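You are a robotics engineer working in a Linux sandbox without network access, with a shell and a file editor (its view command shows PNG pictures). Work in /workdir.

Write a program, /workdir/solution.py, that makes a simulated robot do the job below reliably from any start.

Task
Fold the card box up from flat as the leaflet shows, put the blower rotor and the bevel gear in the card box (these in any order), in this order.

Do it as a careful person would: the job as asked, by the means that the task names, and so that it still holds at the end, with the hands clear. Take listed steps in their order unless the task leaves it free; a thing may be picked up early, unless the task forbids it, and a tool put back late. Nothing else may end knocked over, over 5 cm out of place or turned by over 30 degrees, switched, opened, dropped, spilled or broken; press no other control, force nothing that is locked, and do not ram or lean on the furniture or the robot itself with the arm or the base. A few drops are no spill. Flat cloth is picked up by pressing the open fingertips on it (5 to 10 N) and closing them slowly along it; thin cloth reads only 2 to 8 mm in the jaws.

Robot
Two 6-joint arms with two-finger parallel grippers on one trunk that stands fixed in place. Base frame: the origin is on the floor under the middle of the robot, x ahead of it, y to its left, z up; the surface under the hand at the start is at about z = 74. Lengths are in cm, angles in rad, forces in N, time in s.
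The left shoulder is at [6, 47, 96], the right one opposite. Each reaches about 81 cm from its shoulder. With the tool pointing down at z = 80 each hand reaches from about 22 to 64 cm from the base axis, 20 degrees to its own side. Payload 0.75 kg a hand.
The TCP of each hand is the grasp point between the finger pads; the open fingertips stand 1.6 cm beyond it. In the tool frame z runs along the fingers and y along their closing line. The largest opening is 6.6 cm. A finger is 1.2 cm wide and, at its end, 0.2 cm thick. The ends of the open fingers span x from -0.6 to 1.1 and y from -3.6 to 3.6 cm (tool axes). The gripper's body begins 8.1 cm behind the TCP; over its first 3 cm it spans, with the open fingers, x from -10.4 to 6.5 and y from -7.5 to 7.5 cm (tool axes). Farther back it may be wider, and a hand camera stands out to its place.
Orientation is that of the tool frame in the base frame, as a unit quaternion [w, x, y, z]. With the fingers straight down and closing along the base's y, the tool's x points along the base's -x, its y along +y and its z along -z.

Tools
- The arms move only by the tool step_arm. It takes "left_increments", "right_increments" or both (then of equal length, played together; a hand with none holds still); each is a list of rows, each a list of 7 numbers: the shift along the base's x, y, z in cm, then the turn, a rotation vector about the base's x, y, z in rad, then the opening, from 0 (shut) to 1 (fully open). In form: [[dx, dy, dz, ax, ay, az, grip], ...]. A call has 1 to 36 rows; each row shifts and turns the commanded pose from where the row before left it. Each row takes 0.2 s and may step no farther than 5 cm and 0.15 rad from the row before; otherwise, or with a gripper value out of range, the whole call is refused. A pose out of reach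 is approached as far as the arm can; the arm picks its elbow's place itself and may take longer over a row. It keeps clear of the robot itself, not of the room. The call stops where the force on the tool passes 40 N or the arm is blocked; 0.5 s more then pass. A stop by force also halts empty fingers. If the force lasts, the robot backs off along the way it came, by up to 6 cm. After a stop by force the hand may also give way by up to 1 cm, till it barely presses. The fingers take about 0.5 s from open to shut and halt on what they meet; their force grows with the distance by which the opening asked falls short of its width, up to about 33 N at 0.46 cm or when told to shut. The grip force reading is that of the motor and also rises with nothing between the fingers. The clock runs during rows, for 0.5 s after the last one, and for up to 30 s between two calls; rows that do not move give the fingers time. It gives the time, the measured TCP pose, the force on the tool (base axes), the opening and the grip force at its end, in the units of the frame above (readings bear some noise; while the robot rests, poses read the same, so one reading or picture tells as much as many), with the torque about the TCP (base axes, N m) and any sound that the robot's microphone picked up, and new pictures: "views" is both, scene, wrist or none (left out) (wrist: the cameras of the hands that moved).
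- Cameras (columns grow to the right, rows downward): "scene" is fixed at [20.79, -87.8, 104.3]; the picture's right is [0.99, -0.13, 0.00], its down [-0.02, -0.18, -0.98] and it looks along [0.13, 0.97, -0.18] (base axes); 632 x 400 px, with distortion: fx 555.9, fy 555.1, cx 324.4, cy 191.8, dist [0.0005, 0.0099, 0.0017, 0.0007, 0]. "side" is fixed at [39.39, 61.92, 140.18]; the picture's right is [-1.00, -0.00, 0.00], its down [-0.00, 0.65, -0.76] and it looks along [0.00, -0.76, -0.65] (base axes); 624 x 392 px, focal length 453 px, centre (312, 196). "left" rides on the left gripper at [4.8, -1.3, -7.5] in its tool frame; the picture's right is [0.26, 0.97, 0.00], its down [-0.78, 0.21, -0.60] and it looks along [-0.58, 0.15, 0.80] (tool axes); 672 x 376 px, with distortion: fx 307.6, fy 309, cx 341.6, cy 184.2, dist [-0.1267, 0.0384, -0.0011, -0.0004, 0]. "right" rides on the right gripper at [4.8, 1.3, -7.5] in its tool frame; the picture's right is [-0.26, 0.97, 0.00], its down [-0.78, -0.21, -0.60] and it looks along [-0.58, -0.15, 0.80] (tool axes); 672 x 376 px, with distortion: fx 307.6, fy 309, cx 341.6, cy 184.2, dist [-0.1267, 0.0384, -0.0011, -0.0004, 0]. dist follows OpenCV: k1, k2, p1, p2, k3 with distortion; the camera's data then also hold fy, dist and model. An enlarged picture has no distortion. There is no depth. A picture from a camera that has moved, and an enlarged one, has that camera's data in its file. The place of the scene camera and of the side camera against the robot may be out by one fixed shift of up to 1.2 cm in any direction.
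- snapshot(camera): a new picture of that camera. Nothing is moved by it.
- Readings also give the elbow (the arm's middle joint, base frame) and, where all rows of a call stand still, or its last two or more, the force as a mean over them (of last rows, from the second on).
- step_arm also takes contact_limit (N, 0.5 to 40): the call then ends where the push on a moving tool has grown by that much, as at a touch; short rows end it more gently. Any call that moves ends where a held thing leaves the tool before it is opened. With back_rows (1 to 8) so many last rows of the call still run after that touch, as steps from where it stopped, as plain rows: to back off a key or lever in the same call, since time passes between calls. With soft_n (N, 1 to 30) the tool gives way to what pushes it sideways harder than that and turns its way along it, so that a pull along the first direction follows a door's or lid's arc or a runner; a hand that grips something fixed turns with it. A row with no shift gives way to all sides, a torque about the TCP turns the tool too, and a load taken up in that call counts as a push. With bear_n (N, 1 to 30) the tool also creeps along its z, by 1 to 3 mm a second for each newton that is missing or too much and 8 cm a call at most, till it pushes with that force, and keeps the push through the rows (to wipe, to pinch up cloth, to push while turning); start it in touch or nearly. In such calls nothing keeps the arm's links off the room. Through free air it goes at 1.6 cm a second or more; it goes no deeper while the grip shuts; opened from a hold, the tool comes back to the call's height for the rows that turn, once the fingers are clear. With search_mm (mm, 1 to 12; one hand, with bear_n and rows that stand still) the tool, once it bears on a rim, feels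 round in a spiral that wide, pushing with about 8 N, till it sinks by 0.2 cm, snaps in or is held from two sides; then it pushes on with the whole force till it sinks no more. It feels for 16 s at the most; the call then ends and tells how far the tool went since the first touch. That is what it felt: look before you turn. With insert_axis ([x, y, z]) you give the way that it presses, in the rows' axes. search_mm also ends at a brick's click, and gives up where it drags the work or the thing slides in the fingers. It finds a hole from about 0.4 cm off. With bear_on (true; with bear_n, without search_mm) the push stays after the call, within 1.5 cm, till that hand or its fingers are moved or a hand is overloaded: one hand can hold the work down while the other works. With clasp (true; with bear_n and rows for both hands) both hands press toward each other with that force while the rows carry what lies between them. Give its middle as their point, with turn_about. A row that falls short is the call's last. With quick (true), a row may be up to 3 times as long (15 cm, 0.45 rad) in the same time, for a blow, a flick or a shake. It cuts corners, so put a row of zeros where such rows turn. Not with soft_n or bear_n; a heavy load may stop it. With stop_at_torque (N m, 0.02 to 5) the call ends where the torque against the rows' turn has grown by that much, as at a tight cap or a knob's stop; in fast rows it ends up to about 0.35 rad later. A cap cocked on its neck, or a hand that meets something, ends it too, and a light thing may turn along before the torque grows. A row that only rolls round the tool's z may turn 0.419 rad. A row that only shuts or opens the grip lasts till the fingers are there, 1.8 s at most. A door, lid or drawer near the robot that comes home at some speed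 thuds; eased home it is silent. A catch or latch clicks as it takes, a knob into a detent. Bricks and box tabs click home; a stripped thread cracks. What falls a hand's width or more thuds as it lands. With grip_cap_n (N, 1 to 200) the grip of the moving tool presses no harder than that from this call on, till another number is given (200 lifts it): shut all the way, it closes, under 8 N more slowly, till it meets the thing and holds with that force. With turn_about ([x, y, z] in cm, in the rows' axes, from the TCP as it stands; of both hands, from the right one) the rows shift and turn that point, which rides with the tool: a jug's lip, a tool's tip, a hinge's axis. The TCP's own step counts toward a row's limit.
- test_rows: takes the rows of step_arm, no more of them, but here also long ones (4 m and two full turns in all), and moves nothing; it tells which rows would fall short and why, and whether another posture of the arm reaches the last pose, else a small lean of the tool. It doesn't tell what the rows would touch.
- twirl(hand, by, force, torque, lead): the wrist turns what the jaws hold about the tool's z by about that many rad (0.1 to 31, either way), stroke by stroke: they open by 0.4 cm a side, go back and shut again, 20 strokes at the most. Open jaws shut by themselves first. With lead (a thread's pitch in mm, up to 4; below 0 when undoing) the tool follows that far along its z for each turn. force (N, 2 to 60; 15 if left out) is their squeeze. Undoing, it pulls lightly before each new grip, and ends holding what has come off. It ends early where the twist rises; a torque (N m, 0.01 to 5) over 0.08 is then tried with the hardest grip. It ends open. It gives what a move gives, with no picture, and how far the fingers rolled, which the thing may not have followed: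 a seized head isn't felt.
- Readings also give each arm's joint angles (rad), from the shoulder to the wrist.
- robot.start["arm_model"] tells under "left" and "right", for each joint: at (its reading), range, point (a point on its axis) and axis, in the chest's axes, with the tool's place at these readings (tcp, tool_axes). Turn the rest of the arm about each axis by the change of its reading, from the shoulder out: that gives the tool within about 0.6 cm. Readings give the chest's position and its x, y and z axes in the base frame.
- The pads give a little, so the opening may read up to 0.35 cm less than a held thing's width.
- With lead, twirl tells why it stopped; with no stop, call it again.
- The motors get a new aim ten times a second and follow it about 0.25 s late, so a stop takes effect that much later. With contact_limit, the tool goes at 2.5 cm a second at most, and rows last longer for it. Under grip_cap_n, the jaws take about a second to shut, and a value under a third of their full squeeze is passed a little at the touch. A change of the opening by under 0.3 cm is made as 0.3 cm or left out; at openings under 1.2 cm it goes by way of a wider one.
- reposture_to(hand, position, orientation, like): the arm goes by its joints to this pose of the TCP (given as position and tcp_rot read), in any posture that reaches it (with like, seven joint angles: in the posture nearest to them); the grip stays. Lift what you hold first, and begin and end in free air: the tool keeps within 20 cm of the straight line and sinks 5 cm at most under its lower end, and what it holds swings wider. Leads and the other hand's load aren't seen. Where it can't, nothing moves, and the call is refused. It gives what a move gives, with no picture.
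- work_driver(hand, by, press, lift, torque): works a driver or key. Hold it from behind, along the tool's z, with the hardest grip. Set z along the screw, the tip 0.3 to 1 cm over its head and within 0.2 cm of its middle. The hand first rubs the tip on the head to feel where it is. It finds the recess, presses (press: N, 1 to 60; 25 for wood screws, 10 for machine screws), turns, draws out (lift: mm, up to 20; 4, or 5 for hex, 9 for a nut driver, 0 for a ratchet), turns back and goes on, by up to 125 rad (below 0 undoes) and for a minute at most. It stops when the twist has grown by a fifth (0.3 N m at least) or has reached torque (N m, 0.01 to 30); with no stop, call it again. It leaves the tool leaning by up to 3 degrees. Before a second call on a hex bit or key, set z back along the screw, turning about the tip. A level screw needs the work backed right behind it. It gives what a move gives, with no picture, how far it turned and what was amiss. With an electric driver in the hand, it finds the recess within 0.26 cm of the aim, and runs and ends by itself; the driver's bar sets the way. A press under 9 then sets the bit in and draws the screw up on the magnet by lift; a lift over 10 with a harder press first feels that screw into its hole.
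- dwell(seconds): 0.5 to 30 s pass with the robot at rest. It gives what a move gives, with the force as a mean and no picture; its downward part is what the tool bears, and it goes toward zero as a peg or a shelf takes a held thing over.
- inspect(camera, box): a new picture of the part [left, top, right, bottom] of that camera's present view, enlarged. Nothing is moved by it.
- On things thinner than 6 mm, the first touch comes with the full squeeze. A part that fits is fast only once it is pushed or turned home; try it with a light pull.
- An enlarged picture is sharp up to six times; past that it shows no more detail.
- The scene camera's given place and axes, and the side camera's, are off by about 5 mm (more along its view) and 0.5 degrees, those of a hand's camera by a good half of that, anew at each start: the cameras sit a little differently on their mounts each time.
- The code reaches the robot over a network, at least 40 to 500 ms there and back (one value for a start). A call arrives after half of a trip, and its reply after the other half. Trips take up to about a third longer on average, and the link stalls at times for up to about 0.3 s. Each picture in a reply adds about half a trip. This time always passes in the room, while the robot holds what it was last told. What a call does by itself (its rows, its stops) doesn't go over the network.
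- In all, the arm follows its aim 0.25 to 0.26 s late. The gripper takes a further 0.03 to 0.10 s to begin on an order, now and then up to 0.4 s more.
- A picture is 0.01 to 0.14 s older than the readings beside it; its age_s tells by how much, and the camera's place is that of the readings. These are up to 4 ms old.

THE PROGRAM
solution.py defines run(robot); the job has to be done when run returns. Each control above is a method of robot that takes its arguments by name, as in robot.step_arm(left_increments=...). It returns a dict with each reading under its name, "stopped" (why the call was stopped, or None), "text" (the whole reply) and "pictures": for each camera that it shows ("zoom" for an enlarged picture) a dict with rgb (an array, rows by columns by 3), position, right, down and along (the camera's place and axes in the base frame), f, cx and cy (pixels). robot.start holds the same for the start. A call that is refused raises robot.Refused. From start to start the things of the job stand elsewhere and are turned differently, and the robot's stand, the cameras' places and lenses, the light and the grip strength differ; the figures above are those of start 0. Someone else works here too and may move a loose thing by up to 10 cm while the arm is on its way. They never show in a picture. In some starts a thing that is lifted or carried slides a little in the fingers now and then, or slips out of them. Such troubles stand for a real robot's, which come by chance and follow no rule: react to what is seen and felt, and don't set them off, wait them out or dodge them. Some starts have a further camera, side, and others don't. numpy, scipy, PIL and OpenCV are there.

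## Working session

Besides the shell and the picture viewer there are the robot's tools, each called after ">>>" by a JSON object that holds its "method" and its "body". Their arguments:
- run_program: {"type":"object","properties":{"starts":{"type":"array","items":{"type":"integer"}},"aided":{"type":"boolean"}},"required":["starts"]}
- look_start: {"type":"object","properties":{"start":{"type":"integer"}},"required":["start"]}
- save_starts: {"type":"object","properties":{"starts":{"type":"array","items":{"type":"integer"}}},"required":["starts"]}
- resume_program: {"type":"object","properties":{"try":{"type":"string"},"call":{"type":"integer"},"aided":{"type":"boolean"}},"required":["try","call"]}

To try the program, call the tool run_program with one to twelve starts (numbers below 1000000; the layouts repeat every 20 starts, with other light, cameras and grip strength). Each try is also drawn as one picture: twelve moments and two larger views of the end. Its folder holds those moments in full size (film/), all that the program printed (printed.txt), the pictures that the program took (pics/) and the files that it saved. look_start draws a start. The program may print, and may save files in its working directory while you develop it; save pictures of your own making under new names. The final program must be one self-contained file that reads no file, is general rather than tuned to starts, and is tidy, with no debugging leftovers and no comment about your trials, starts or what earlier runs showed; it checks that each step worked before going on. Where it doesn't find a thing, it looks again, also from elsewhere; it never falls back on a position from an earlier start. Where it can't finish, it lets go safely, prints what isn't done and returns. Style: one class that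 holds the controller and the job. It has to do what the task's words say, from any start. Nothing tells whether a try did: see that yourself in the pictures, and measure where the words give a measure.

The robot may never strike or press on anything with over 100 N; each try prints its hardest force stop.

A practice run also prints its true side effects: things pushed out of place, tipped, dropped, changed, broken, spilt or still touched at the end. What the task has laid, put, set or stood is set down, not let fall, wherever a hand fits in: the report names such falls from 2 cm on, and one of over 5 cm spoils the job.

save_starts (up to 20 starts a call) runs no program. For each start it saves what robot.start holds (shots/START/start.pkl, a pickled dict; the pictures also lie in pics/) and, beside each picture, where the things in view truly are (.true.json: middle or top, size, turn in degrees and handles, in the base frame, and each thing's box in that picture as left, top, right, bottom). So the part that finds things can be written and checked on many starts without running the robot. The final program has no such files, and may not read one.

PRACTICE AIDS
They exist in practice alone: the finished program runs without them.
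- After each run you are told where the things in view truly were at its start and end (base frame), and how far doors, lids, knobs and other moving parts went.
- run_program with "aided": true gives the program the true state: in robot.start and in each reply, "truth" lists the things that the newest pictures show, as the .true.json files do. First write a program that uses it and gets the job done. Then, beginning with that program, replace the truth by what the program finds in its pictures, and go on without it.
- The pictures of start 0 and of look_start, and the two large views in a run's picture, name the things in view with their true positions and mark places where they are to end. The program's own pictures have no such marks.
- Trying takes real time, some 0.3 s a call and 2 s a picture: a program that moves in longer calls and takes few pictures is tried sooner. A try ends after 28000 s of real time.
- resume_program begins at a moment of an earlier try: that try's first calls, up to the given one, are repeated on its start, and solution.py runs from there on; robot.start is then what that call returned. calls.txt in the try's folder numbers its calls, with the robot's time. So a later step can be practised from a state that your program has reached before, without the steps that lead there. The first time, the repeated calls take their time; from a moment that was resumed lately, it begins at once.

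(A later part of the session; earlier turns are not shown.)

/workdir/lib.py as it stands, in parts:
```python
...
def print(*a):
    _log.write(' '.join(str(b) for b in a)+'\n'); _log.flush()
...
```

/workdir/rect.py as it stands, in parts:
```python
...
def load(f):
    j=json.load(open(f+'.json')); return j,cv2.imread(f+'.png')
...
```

```bash
cd /workdir; cat job.py; echo ------------------------------; cat job_old1.py; echo -----; cat e23.py
```

```text
NO_PUSH = np.zeros(3)
WALL_LENGTH = 6.25
WALL_MOMENT = 30.0


def sin(degrees):
    return math.sin(math.radians(degrees))


def cos(degrees):
    return math.cos(math.radians(degrees))


def rest_after(peak):
    """The angle to which a crease springs back from this fold."""
    return 0.55 * (peak - 10)


def other(hand):
    return HANDS[hand == "left"]


def own_side(hand):
    return 1 if hand == "left" else -1


class Job(Dbg):
    def tool(self, yaw=0.0, lean_x=0.0, lean_y=0.0, swing=0.0):
        """Tool axes: fingers down, turned by yaw, the wrist tipped toward the box's +x and +y."""
        return self.frame() @ turn(EZ, swing) @ turn(EY, lean_x) @ turn(EX, -lean_y) @ turn(EZ, yaw) @ DOWN

    def by_finger(self, point, axes, side, opening=OPEN):
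        """Where the hand must be for the lowest corner of its finger on this side to be at a point of the box's frame."""
        across = axes[:, 1] * np.sign(axes[:, 1] @ self.frame() @ side)
        return self.world(point) + 0.5 * abs(axes[2, 0]) * EZ - across * opening / 2

    def first_reachable(self, hand, points, choices):
        """The first of these sets of arguments of tool() with which the hand reaches all these points."""
        for choice in choices:
            if all(self.reaches(hand, self.world(point), self.tool(*choice)) for point in points):
                self.note('axes', hand, choice)
                return choice
        raise Trouble("the card lies out of reach")

    def travel(self, hand, point, axes, grip, height=12):
        """Up, across and down."""
        start, start_axes = self.target(hand)
        high = [np.r_[p[:2], max(p[2], TABLE + height)] for p in (start, point)]
        halfway = [((high[0] + high[1]) / 2, DOWN)] if np.linalg.norm(rotvec(axes @ start_axes.T)) > 2.2 else []
        self.move(**{hand: [(None, None, None, NO_PUSH), (high[0],), *halfway, (high[1], axes, grip), (point,)]})

    def withdraw(self, hand, distance=22):
        """Lift a hand off the box and take it to its own side."""
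        side = own_side(hand)
        self.travel(hand, self.world([0, distance * side, 16]), self.tool(90 * side, 0, 15 * side), 1)

    def bear(self, newtons, *hands):
        """From just over the card, put the fingertips down and keep them pressing."""
        self.move(rebase=False, **{hand: [(self.target(hand)[0] - 0.9 * EZ,), (None, None, None, -newtons * EZ)] for hand in hands})
        for _ in range(3):
            off = {hand: (self.pose(hand)[0] - self.target(hand)[0]) * EZ for hand in hands}
            if max(abs(d[2]) for d in off.values()) < 0.15:
                break
            self.move(rebase=False, **{hand: [(self.target(hand)[0] + off[hand],)] for hand in hands})
        for hand in hands:
            self.show(hand, 'press')

    def hover(self, hand, spots, least, most=37, grip=0.0):
        """Bring a hand over the first of these spots that it can press on, leaning away from the other hand."""
        s = own_side(hand)
        for spot in spots:
            choices = [(90 * s, 0, lean * s, 1.5 * (lean - least) * s) for lean in range(least, most + 1, 3)]
            try:
                choice = self.first_reachable(hand, [[*spot, -3], [spot[0] + 2, spot[1], -3], [*spot, 9]], choices)
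            except Trouble:
                continue
            self.travel(hand, self.world([*spot, 8]), self.tool(*choice), 1)
            self.look(hand, (0.7, 0.7, 1))
            axes = self.tool(*choice)
            self.go(hand, self.by_finger([*spot, 4], axes, EX, 0), axes, grip)
            self.go(hand, self.by_finger([*spot, 1.3], axes, EX, 0), axes, grip)
            return
        raise Trouble("the card lies out of reach")

    def hold(self, hand, spots, least=28, most=37, grip=0.0):
        self.hover(hand, spots, least, most, grip)
        self.bear(17, hand)

    def slide(self, goal, right_spots=((0, -7), (0, -14), (0, -20))):
        """Drag the card to a new pose under the fingertips of both hands."""
        goal = np.array(goal, float)
        if np.linalg.norm((goal - self.box) * [1, 1, 0.25]) < 1.2:
            return
        if self.push["left"].any() or self.push["right"].any():
            self.move(**{hand: [(None, None, None, NO_PUSH), (self.target(hand)[0] + 5 * EZ * self.push[hand].any(),)] for hand in HANDS})
        self.hover("left", [(0, 7)], 13)
        self.hover("right", right_spots, 19, 31)
        self.bear(10, *HANDS)
        for _ in range(3):
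            spots = {hand: self.local(self.pose(hand)[0]) for hand in HANDS}
            start, ways = self.box.copy(), {hand: [] for hand in HANDS}
            if np.linalg.norm((goal - start) * [1, 1, 0.25]) < 0.8:
                break
            for t in np.linspace(0, 1, 5):
                self.box = start + (goal - start) * t
                for hand in HANDS:
                    ways[hand].append(self.world(spots[hand]) * [1, 1, 0] + self.target(hand)[0] * EZ)
            self.move(speed=1.2, rebase=False, **{
                hand: [(b, None, None, 3.3 * unit(b - a) - 10 * EZ) for a, b in zip(way, way[1:])]
                + [(), (None, None, None, -10 * EZ)] for hand, way in ways.items()})
            now = [self.pose(hand)[0] for hand in HANDS]
            line, was = now[0] - now[1], spots["left"] - spots["right"]
            self.box[2] = math.degrees(math.atan2(was[0] * line[1] - was[1] * line[0], was[:2] @ line[:2]))
            self.box[:2] += np.mean([p - self.world(spots[hand]) for p, hand in zip(now, HANDS)], 0)[:2]
            self.move(rebase=False, **{hand: [(p * [1, 1, 0] + self.target(hand)[0] * EZ,)] for p, hand in zip(now, HANDS)})
            self.show("right", 'slid %s' % self.box)
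        self.move(**{hand: [(None, None, None, NO_PUSH), (self.target(hand)[0] + 9 * EZ,), (None, None, 1)] for hand in HANDS})
        self.look("left", (1.5, 1.5, 4))

    def scoop(self, index, edge, out, squeeze, top=45):
        """Pin the card behind a crease with one fingertip, catch the flat panel's edge with the other, and tip the hand."""
        hand, edge = "left", np.array([*edge, 0.0])
        pin = edge - (OPEN - 0.25) * out + 0.3 * EZ

        def tool(yaw, lean):
            return self.tool(yaw, lean * out[0], lean * out[1])

        for yaw in (90, -90) if out[0] else (0,):
            if all(self.reaches(hand, self.by_finger(pin + z * EZ, tool(yaw, lean), -out), tool(yaw, lean))
                   for z, lean in ((5, 3), (-3, 3), (-3, -top / 2), (-3, -top), (5, -top))):
                break
        else:
            raise Trouble("the card lies out of reach")
        self.note('yaw', yaw)
        self.travel(hand, self.by_finger(pin + 4 * EZ, tool(yaw, 3), -out), tool(yaw, 3), 1)
        self.look(hand, (0.7, 0.7, 2), {index: 2})
        axes = tool(yaw, 1.6)
        self.settle(hand, self.by_finger(pin + 0.9 * EZ, axes, -out), axes)
        self.bear(11, hand)
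        self.go(hand, grip=0.75, rebase=False, grip_cap_n=squeeze)
        self.show(hand, 'pinched')
        for leans in np.split(np.linspace(-2, -top, 8), 4):
            point, axes = self.pose(hand)
            width = self.opening(hand)
            pin = self.local(point - self.by_finger([0, 0, 0], axes, -out, width) + self.world([0, 0, 0]))
            way = [(self.by_finger(pin, tool(yaw, lean), -out, width), tool(yaw, lean)) for lean in leans]
            self.move(rebase=False, **{hand: way}); self.show(hand, 'tipped %s' % pin)
        self.go(hand, grip=1, rebase=False)
        self.move(**{hand: [(None, None, None, NO_PUSH), (way[-1][0] + 3 * EZ,), (self.world(edge - 3 * out + 8 * EZ), tool(yaw, 0))]}, grip_cap_n=25)
        self.angles[index] = 12
        self.look(hand, (1, 1, 3), {index: 12})
        self.show(hand, 'scooped')
FINE=True
------------------------------


FINE = True
NO_PUSH = np.zeros(3)
WALL_LENGTH = 6.25
WALL_SPRING = 0.35


def sin(degrees):
    return math.sin(math.radians(degrees))


def cos(degrees):
    return math.cos(math.radians(degrees))


def rest_after(peak):
    """The angle to which a crease springs back from this fold."""
    return 0.55 * (peak - 10)


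def other(hand):
    return HANDS[hand == "left"]


def own_side(hand):
    return 1 if hand == "left" else -1


class Job(Dbg):
    def tool(self, yaw=0.0, lean_x=0.0, lean_y=0.0, swing=0.0):
        """Tool axes: fingers down, turned by yaw, the wrist tipped toward the box's +x and +y."""
        return self.frame() @ turn(EZ, swing) @ turn(EY, lean_x) @ turn(EX, -lean_y) @ turn(EZ, yaw) @ DOWN

    def by_finger(self, point, axes, side, opening=OPEN):
        """Where the hand must be for the lowest corner of its finger on this side to be at a point of the box's frame."""
        across = axes[:, 1] * np.sign(axes[:, 1] @ self.frame() @ side)
        return self.world(point) + 0.5 * abs(axes[2, 0]) * EZ - across * opening / 2

    def first_reachable(self, hand, points, choices):
        """The first of these (yaw, lean_x, lean_y) at which the hand reaches all these points."""
        for choice in choices:
            if all(self.reaches(hand, self.world(point), self.tool(*choice)) for point in points):
                self.note('axes', hand, choice)
                return self.tool(*choice)
        raise Trouble("the card lies out of reach")

    def travel(self, hand, point, axes, grip, height=12):
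        """Up, across and down."""
        start = self.target(hand)[0]
        high = [np.r_[p[:2], max(p[2], TABLE + height)] for p in (start, point)]
        self.move(**{hand: [(None, None, None, NO_PUSH), (high[0],), (high[1], axes, grip), (point,)]})

    def press(self, newtons, grip=0.0, **spots):
        """Put fingertips down on the card, each hand on its (spot, tool axes), and keep them pressing."""
        for hand, (spot, axes) in spots.items():
            self.travel(hand, self.by_finger([*spot, 5], axes, EX, 0), axes, 1)
            self.look(hand, (0.3, 0.3, 1))
            self.go(hand, self.by_finger([*spot, 1.3], axes, EX, 0), axes, grip)
        self.move(rebase=False, **{hand: [(self.target(hand)[0] - 0.9 * EZ, spots[hand][1]), (None, None, None, -newtons * EZ)] for hand in spots})
        for _ in range(3):
            off = {hand: (self.pose(hand)[0] - self.target(hand)[0]) * EZ for hand in spots}
            if max(abs(d[2]) for d in off.values()) < 0.15:
                break
            self.move(rebase=False, **{hand: [(self.target(hand)[0] + off[hand],)] for hand in spots})
        for hand in spots:
            self.show(hand, 'press')

    def holding(self, hand, spot, least=28):
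        s = own_side(hand)
        choices = [(90 * s, 0, lean * s, 2 * (lean - least) * s) for lean in range(least, 38, 3)]
        return spot, self.first_reachable(hand, [[*spot, -3], [spot[0] - 3, spot[1], -3], [*spot, 9]], choices)

    def hold(self, hand, spot, grip=0.0):
        self.press(17, grip, **{hand: self.holding(hand, spot)})

    def slide(self, hands, goal):
        """Drag the card to a new pose under the fingertips that press on it."""
        downs = {hand: self.push[hand] * EZ for hand in hands}
        for _ in range(4):
            spots = {hand: self.local(self.pose(hand)[0]) for hand in hands}
            start, ways = self.box.copy(), {hand: [] for hand in hands}
            if np.linalg.norm((goal - start) * [1, 1, 0.25]) < 0.8:
                break
            for t in np.linspace(0, 1, 5):
                self.box = start + (goal - start) * t
                for hand in hands:
                    ways[hand].append(self.world(spots[hand]) * [1, 1, 0] + self.target(hand)[0] * EZ)
            self.move(speed=1.2, rebase=False, **{
                hand: [(b, None, None, downs[hand] - 0.33 * downs[hand][2] * unit(b - a)) for a, b in zip(way, way[1:])]
                + [(), (None, None, None, downs[hand])] for hand, way in ways.items()})
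            now = [self.pose(hand)[0] for hand in hands]
            line, was = now[0] - now[1], spots[hands[0]] - spots[hands[1]]
            self.box[2] = math.degrees(math.atan2(was[0] * line[1] - was[1] * line[0], was[:2] @ line[:2]))
            self.box[:2] += np.mean([p - self.world(spots[hand]) for p, hand in zip(now, hands)], 0)[:2]
            self.move(rebase=False, **{hand: [(p * [1, 1, 0] + self.target(hand)[0] * EZ,)] for p, hand in zip(now, hands)})
            self.look(hands[0], (1, 1, 4))
            self.show(hands[1], 'slid')

    def scoop(self, hand, hinge, out, length, axes, top, loose, newtons, lift):
        """Catch a flat panel's edge with one finger's tip and turn it up, so that it springs back to a gap over the table."""
        def at(radius, height):
            return self.by_finger([*hinge, height] + out * radius, axes, out)

        self.travel(hand, at(length + 0.5, 3.5), axes, 1, 5)
        self.look(hand, (0.7, 0.7, 2), loose)
        inward, holder = -self.frame() @ out, other(hand)
        down = self.push[holder] * EZ
        self.settle(hand, at(length + 0.45, 0.6), axes)
        self.move(rebase=False, **{hand: [(at(length + 0.45, 0), axes), (None, None, None, -7 * EZ)]})
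        floor = (self.pose(hand)[0] - at(0, 0))[2]
        pushes = [n * inward - d * EZ for n, d in ((newtons / 2, 9), (newtons, 9), (newtons, 7), (newtons, 5), (newtons, 3), (newtons, 1))]
        way = [(at(length, floor), None, None, push) for push in pushes]
        for a in (2, 5, 9, 14, *range(20, top + 1, 6)):
            radial, tangent = inward * cos(a) - EZ * sin(a), inward * sin(a) + EZ * cos(a)
            way.append((at(length * cos(a), floor + length * sin(a)), None, None,
                        newtons * min(1, 1.25 - a / 80) * radial + lift * min(a / 10, 1) * tangent))
        back = [(None, None, None, down - 0.6 * step[3] * [1, 1, 0]) for step in way]
        if FINE:
            for w, h in zip(way, back):
                self.move(rebase=False, **{hand: [w], holder: [h]}); d = self.frame().T @ (self.pose(hand)[0] - w[0])
                log('   miss', d, (self.frame().T @ self.force(hand)).round(), self.local(self.pose(holder)[0]), self.force(holder).round(), self.ang())
        else:
            self.move(rebase=False, **{hand: way, holder: back})
        self.show(hand, 'up')
        self.move(rebase=False, **{hand: [(at(length + 1, length * sin(top)), None, None, NO_PUSH), (at(length + 1.5, 6),)],
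                                   holder: [(None, None, None, down)]})
        self.aim[hand] = self.read(hand)

    def wall_tool(self, side, points, lean_x, lean_y):
        return self.first_reachable("left", points, [(yaw, lean_x * side, lean) for lean in (lean_y, lean_y + 10) for yaw in (90, 80, 70, 60)])

    def open_wall(self, side):
        index, out = wall(side), side * EX
        for _ in range(5):
            axes = self.wall_tool(side, [[10.2 * side, -9.3, 1], [6 * side, -9.3, 4], [11 * side, -9.3, 7]], 9, 8)
            self.scoop("left", (6.65 * side, -9.3), out, WALL_LENGTH, axes, 56, {index: 2}, 10, 3)
            self.angles[index] = 12
            self.look("left", (0.7, 0.7, 3), {index: 12})
            self.show("left", 'scooped')
            if self.angles[index] > 9:
                return
        raise Trouble("a long wall would not come up")

    def sweep_wall(self, side, peak):
        index, out, hinge = wall(side), side * EX, np.array([6.65 * side, -2, HALF_CARD])
        axes = self.wall_tool(side, [[10.5 * side, -2, 1], [3 * side, -2, 6], [-1.5 * side, -2, 2]], 14, 12)
        down = self.push["right"] * EZ

        def at(radius, height):
            return self.by_finger(hinge + out * radius + height * EZ, axes, out)

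        def carrying(a, gap=-0.25):
            if a > 75:
                return at(4.9 * cos(a) + 0.15 * sin(a), 4.9 * sin(a) - 0.15 * cos(a))
            below = min(1.35, WALL_LENGTH * sin(a) - 0.15)
            return at(WALL_LENGTH * cos(a) - below * 0.25 + gap, WALL_LENGTH * sin(a) - below)

        def bend(angles, rests):
            pushes = [WALL_SPRING * max(a - rest, 0) / (4.9 if a > 75 else WALL_LENGTH) * (EZ * cos(a) - self.frame() @ out * sin(a))
                      for a, rest in zip(angles, rests)]
            self.move(speed=1.2, rebase=False, left=[(carrying(a), None, None, push) for a, push in zip(angles, pushes)],
                      right=[(None, None, None, down - 0.7 * push * [1, 1, 0]) for push in pushes])
            self.show("left", angles[-1]); log('     miss',self.frame().T@(self.pose("left")[0]-self.target("left")[0]),self.frame().T@(self.pose("right")[0]-self.target("right")[0]))

        self.travel("left", carrying(self.angles[index], 1.2) + 4 * EZ, axes, 1, 7)
        self.look("left", (0.7, 0.7, 2), {index: 3})
        start = self.angles[index]
        self.settle("left", carrying(start, 0.8), axes)
        for part in np.array_split(np.linspace(start, peak, 18), 6):
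            bend(part, np.maximum(rest_after(part), start))
        self.zoom('scene', self.world([0, 0, 3]), 14)
        bend(np.linspace(peak, 78, 7), [rest_after(peak)] * 7)
        self.move(left=[(carrying(65, 0.8), None, None, NO_PUSH), (at(3.5, 9),)])
        self.angles[index] = rest_after(peak)
        self.look("left", (0.7, 0.7, 3), {index: 10})
        self.show("left", 'swept')

    def fold_ear(self, side, end, peak=155):
        """The inner finger pushes the ear round from outside, then both fingers pinch it toward its wall."""
        hand, index, inner = HANDS[end < 0], ear(side, end), -side * EX
        axes = self.first_reachable(hand, [[9.5 * side, 13.5 * end, 2.5], [6 * side, 7 * end, 2.5]],
                                    [(yaw * end, 0, lean * end) for lean in (15, 22, 29, 36) for yaw in (90, 80)])

        def at(x, y, z=2.6, opening=OPEN):
            return self.by_finger([x * side, y * end, z], axes, inner, opening)

        self.travel(hand, at(9.5, 13.5, 8, 0), axes, 0.0, 9)
        self.look(hand, (0.7, 0.7, 2), {wall(side): 4, index: 6})
        self.move(speed=1.5, **{hand: [(at(9.5, 14, 2.6, 0),), (at(6.5, 14.7, 2.6, 0),), (at(4.0, 14.0, 2.6, 0),), (at(2.6, 12.5, 2.6, 0),)]})
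        self.show(hand, 'ear60')
        self.move(speed=1.0, **{hand: [(at(2.4, 12.3), None, 1), (at(2.2, 10.5),), (at(2.4, 8),)]})
        self.show(hand, 'ear120')
        gap = 3.1 * math.tan(math.radians(180 - peak)) + 0.35
        self.move(speed=0.8, **{hand: [(at(6.8 - g, 8, 2.6, g), None, g / OPEN) for g in np.linspace(4.4, gap, 4)] + [()]})
        self.show(hand, 'pinched'); self.hz(hand)
        self.move(speed=1.2, **{hand: [(at(2.0, 8.5), None, 1), (at(2.0, 11),), (at(2.2, 13),), (at(2.2, 13, 9),)]})
        self.angles[index] = 0.55 * (peak - 10)
        self.look(hand, (0.7, 0.7, 3), {wall(side): 5, index: 10})
        self.show(hand, 'ear')
-----
def run_(robot):
    x=begin(Job,robot); x.cheat(); W=x.world
    x.slide([37.5,19,0]); x.withdraw('right'); x.mark('a')
    x.travel('left',np.array([35,19,90.]),x.tool(90),1)
    p0,A0=x.aim['left']
    for name,A in (('v90',x.tool(90)),('l14',x.tool(90,-14,12)),('ear',x.tool(90,0,15)),('v0',x.tool(0)),('v-90',x.tool(-90))):
        res=[]
        for z in (-3,0,2.5,5,8):
            for X in np.arange(14,34,1.):
                p=np.array([X,19,TABLE+z])-A@TIP
                r=robot.test_rows(left_increments=[[0,0,0,*map(float,rotvec(A@A0.T)),1],[float(p[0]-p0[0]),0,0,0,0,0,1],[0,float(p[1]-p0[1]),float(p[2]-p0[2]),0,0,0,1]]) if X>=(res[-1][1]-6 if res else 22) else None
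                if r and 'body' not in r['text']: res.append((z,X)); break
        log(name,res)
    log(r['text'][:300])
    x.scoop(wall(-1),(-12.9,-2),-EX,11)
    x.scoop(wall(1),(12.9,0),EX,11)
    x.scoop(outer(1)+2,(0,23.77),EY,8)
    x.travel('right',np.array([35,-30,95.]),x.tool(-90),1)
    x.scoop(outer(-1)+2,(0,-23.77),-EY,8); x.mark('b')
```

View /workdir/start0/pics/000_side.png

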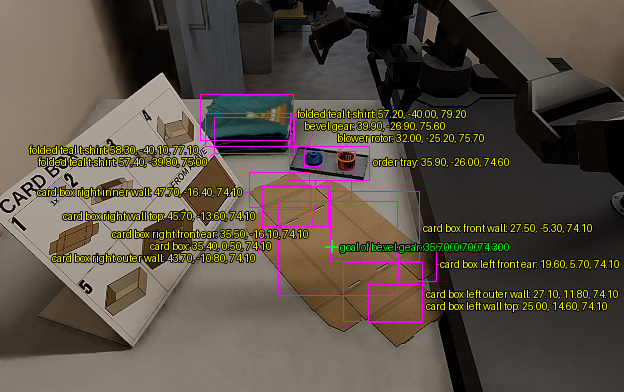

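View /workdir/start0/pics/000_scene.png

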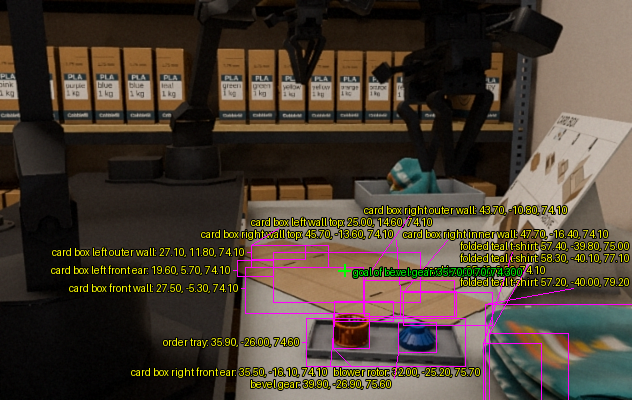

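```bash
cd /workdir; cat draw.py lay.py off.py; ls shots/0 shots/0/pics; for i in $(seq 0 19); do ls shots/$i/pics | grep -c side.png; done | tr '\n' ' '; python3 -c "
import json;d=json.load(open('shots/0/pics/000_scene.true.json'));print(json.dumps(d)[:3000])"
```

```text
from vis import *
def overlay(view,box,angles,radius=3):
    im=np.clip(255*(view.rgb[:,:,::-1]/255.)**.7,0,255).astype(np.uint8).copy()
    im[view.valid==0]=im[view.valid==0]//2+np.uint8([60,0,0])
    panel,points,normal,err,found=match_edges(view,place_panels(box,angles),radius)
    for p,e,f in zip(view.project(points),err,found):
        cv2.circle(im,tuple(np.int32(p*8)),10,(0,200,0) if f and abs(e)<1.5 else (0,255,255) if f else (0,0,255),-1,cv2.LINE_AA,3)
    return im
def sheet(ims,n=2,out='v/a.png',scale=1):
    h=max(i.shape[0] for i in ims); w=max(i.shape[1] for i in ims); o=[]
    for i in ims: c=np.zeros((h,w,3),np.uint8); c[:i.shape[0],:i.shape[1]]=i; o.append(c)
    while len(o)%n: o.append(o[0]*0)
    im=np.vstack([np.hstack(o[i:i+n]) for i in range(0,len(o),n)])
    cv2.imwrite(out,cv2.resize(im,None,fx=scale,fy=scale,interpolation=cv2.INTER_AREA))
import json,glob,numpy as np,cv2,math
def things(i):
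    T={}
    for f in sorted(glob.glob(f'shots/{i}/pics/*.true.json')):
        for t in json.load(open(f))['things']: T.setdefault(t['name'],t)
    return T
def rect(t):
    a=math.radians(t['yaw']); R=np.array([[math.cos(a),-math.sin(a)],[math.sin(a),math.cos(a)]])
    s=np.array(t['size'][:2])/2
    return np.array([[1,1],[1,-1],[-1,-1],[-1,1]])*s@R.T+t['centre'][:2]
Q=[(24.2,6.4),(16.5,6.4),(16.5,12.7),(10.5,13.05)]
OUT=Q+[(-u,v) for u,v in Q[::-1]]; OUT=np.array(OUT+[(u,-v) for u,v in OUT[::-1]])
def blank(x,y,yaw):
    a=math.radians(yaw); R=np.array([[math.cos(a),-math.sin(a)],[math.sin(a),math.cos(a)]]); return OUT@R.T+[x,y]
S=3
def px(P): return np.int32(np.c_[(60-P[:,1])*S,(75-P[:,0])*S])
if __name__=='__main__':
  ims=[]
  for i in range(20):
    T=things(i); im=np.full((70*S,112*S,3),255,np.uint8); ob=np.zeros(im.shape[:2],np.uint8)
    b=T['card box']; cv2.fillPoly(im,[px(blank(*b['centre'][:2],b['yaw']))],(100,160,210))
    for n,t in T.items():
        if 'size' in t and 'centre' in t and 'card box' not in n and 'leaflet' not in n:
            cv2.polylines(im,[px(rect(t))],True,(0,0,0)); cv2.fillPoly(ob,[px(rect(t))],1)
    cv2.line(im,(0,(75-17)*S),(999,(75-17)*S),(0,0,255)); cv2.line(im,(60*S,0),(60*S,999),(200,200,200))
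    for r in(59,69): cv2.circle(im,(107*S,69*S),r*S,(0,180,0))
    cv2.circle(im,(13*S,69*S),59*S,(255,0,0))
    ob=cv2.dilate(ob,np.ones((5,5)))
    res=[]
    for x,yaw in((33,-90),(36,-90),(39,-90),(36,-110),(36,-70)):
        for y in range(35,-10,-1):
            m=np.zeros_like(ob); cv2.fillPoly(m,[px(blank(x,y,yaw))],1)
            if (m&ob).any(): break
        res.append(y+1)
    print(i,b['centre'][:2],b['yaw'],'tray',T.get('order tray',T['bevel gear'])['centre'][:2],'order tray' in T,res,[n for n in T if 'card box' not in n and n not in('order tray','bevel gear','blower rotor','folded teal t-shirt')])
    cv2.putText(im,str(i),(3,14),0,.5,(0,0,0)); cv2.rectangle(im,(0,0),im.shape[1::-1],(0,0,0),1); ims.append(im)
  cv2.imwrite('v/a.png',np.vstack([np.hstack(ims[i:i+4]) for i in range(0,20,4)]))
import pickle,numpy as np,os
src=open('vis.py').read()+open('ctl.py').read()+open('dbg.py').read().replace("open('log.txt','w')","__import__('sys').stdout")+open('job.py').read()
exec(src)
class Fake:
    def __init__(s,i): s.start=pickle.load(open(f'shots/{i}/start.pkl','rb'))
def job(i=10): return Job(Fake(i))
shots/0:
pics
start.pkl

shots/0/pics:
000_left.json
000_left.png
000_left.true.json
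000_right.json
000_right.png
000_right.true.json
000_scene.json
000_scene.png
000_scene.true.json
000_side.json
000_side.png
000_side.true.json
1 1 1 1 1 1 1 1 1 1 1 1 1 1 1 1 1 1 1 1 {"time_s": 0.0, "things": [{"name": "card box", "centre": [35.4, 0.5, 74.1], "size": [21.6, 13.3, 0.3], "yaw": -54.0, "tilt": 0, "foot_top_z": [74.0, 74.3], "box": [273, 252, 420, 302]}, {"name": "blower rotor", "centre": [32.0, -25.2, 75.7], "size": [4.4, 4.4, 2.6], "yaw": -102.0, "tilt": 0, "foot_top_z": [74.4, 77.0], "box": [333, 313, 369, 348]}, {"name": "card box inside", "top": [35.7, 0.7, 74.3], "size": [17.2, 10.6], "yaw": -54.0}, {"name": "bevel gear", "centre": [39.9, -26.9, 75.6], "size": [4.1, 4.1, 2.4], "yaw": -102.0, "tilt": 0, "foot_top_z": [74.4, 76.8], "box": [398, 322, 436, 352]}, {"name": "order tray", "centre": [35.9, -26.0, 74.6], "size": [9.0, 18.0, 1.2], "yaw": -102.0, "tilt": 0, "foot_top_z": [74.0, 75.2], "box": [306, 318, 465, 366]}, {"name": "folded teal t-shirt", "centre": [57.2, -40.0, 79.2], "size": [21.5, 24.4, 2.1], "yaw": -90.0, "tilt": 0, "foot_top_z": [78.1, 80.2], "box": [485, 304, 662, 403]}, {"name": "folded teal t-shirt", "centre": [58.3, -40.1, 77.1], "size": [21.5, 24.4, 2.1], "yaw": -89.0, "tilt": 0, "foot_top_z": [75.9, 78.3], "box": [489, 333, 568, 403]}, {"name": "folded teal t-shirt", "centre": [57.4, -39.8, 75.0], "size": [21.5, 24.4, 2.1], "yaw": -91.0, "tilt": 0, "foot_top_z": [73.8, 76.2], "box": [483, 343, 541, 403]}, {"name": "card box right front ear", "centre": [35.5, -16.1, 74.1], "handles": [[37.3, -17.8, 74.1]], "moves": "turns", "axis": [-0.81, -0.59, 0.0], "pivot": [33.6, -13.8, 74.1], "now": 0.0, "shut_open": [90.0, 0.0], "box": [334, 301, 393, 321]}, {"name": "card box right inner wall", "centre": [47.7, -16.4, 74.1], "handles": [[49.1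, -18.2, 74.1]], "moves": "turns", "axis": [-0.81, -0.59, 0.0], "pivot": [45.9, -13.9, 74.1], "now": 0.0, "shut_open": [90.0, 0.0], "box": [403, 292, 492, 325]}, {"name": "card box left outer wall", "centre": [27.1, 11.8, 74.1], "moves": "turns", "axis": [0.81, 0.59, 0.0], "pivot": [29.0, 9.2, 74.1], "now": 0.0, "shut_open": [90.0, 0.0], "box": [251, 245, 328, 267]}, {"name": "card box right wall top", "centre": [45.7, -13.6, 74.1], "moves": "turns", "axis": [-0.81, -0.59, 0.0], "pivot": [45.5, -13.3, 74.1], "now": 0.0, "shut_open": [90.0, 0.0], "box": [400, 291, 456, 316]}, {"name": "card box left front ear", "centre": [19.6, 5.7, 74.1], "handles": [[18.5, 7.9, 74.1]], "moves": "turns", "axis": [0.81, 0.59, 0.0], "pivot": [21.2, 3.1, 74.1], "now": 0.0, "shut_open": [90.0, 0.0], "box": [237, 260, 273, 276]}, {"name": "card box front wall", "centre": [27.5, -5.3, 74.1], "moves": "turns", "axis": [-0.59, 0.81, 0.0], "pivot": [30.0, -3.4, 74.1], "now": 0.0, "shut_open": [90.0, 0.0], "box": [245, 267, 363, 313]}, {"name": "card box left wall top", "centre": [25.0, 14.6, 74.1], "moves": "turns", "axis": [0.81, 0.59, 0.0], "pivot": [25.3, 14.3, 74.1], "now": 0.0, "shut_open": [90.0, 0.0], "box": [251, 245, 305, 259]}, {"name": "card box right outer wall", "centre": [43.7, -10.8, 74.1], "moves": "turns", "axis": [-0.81, -0.59, 0.0], "pivot": [41.8, -8.2, 74.1], "
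```

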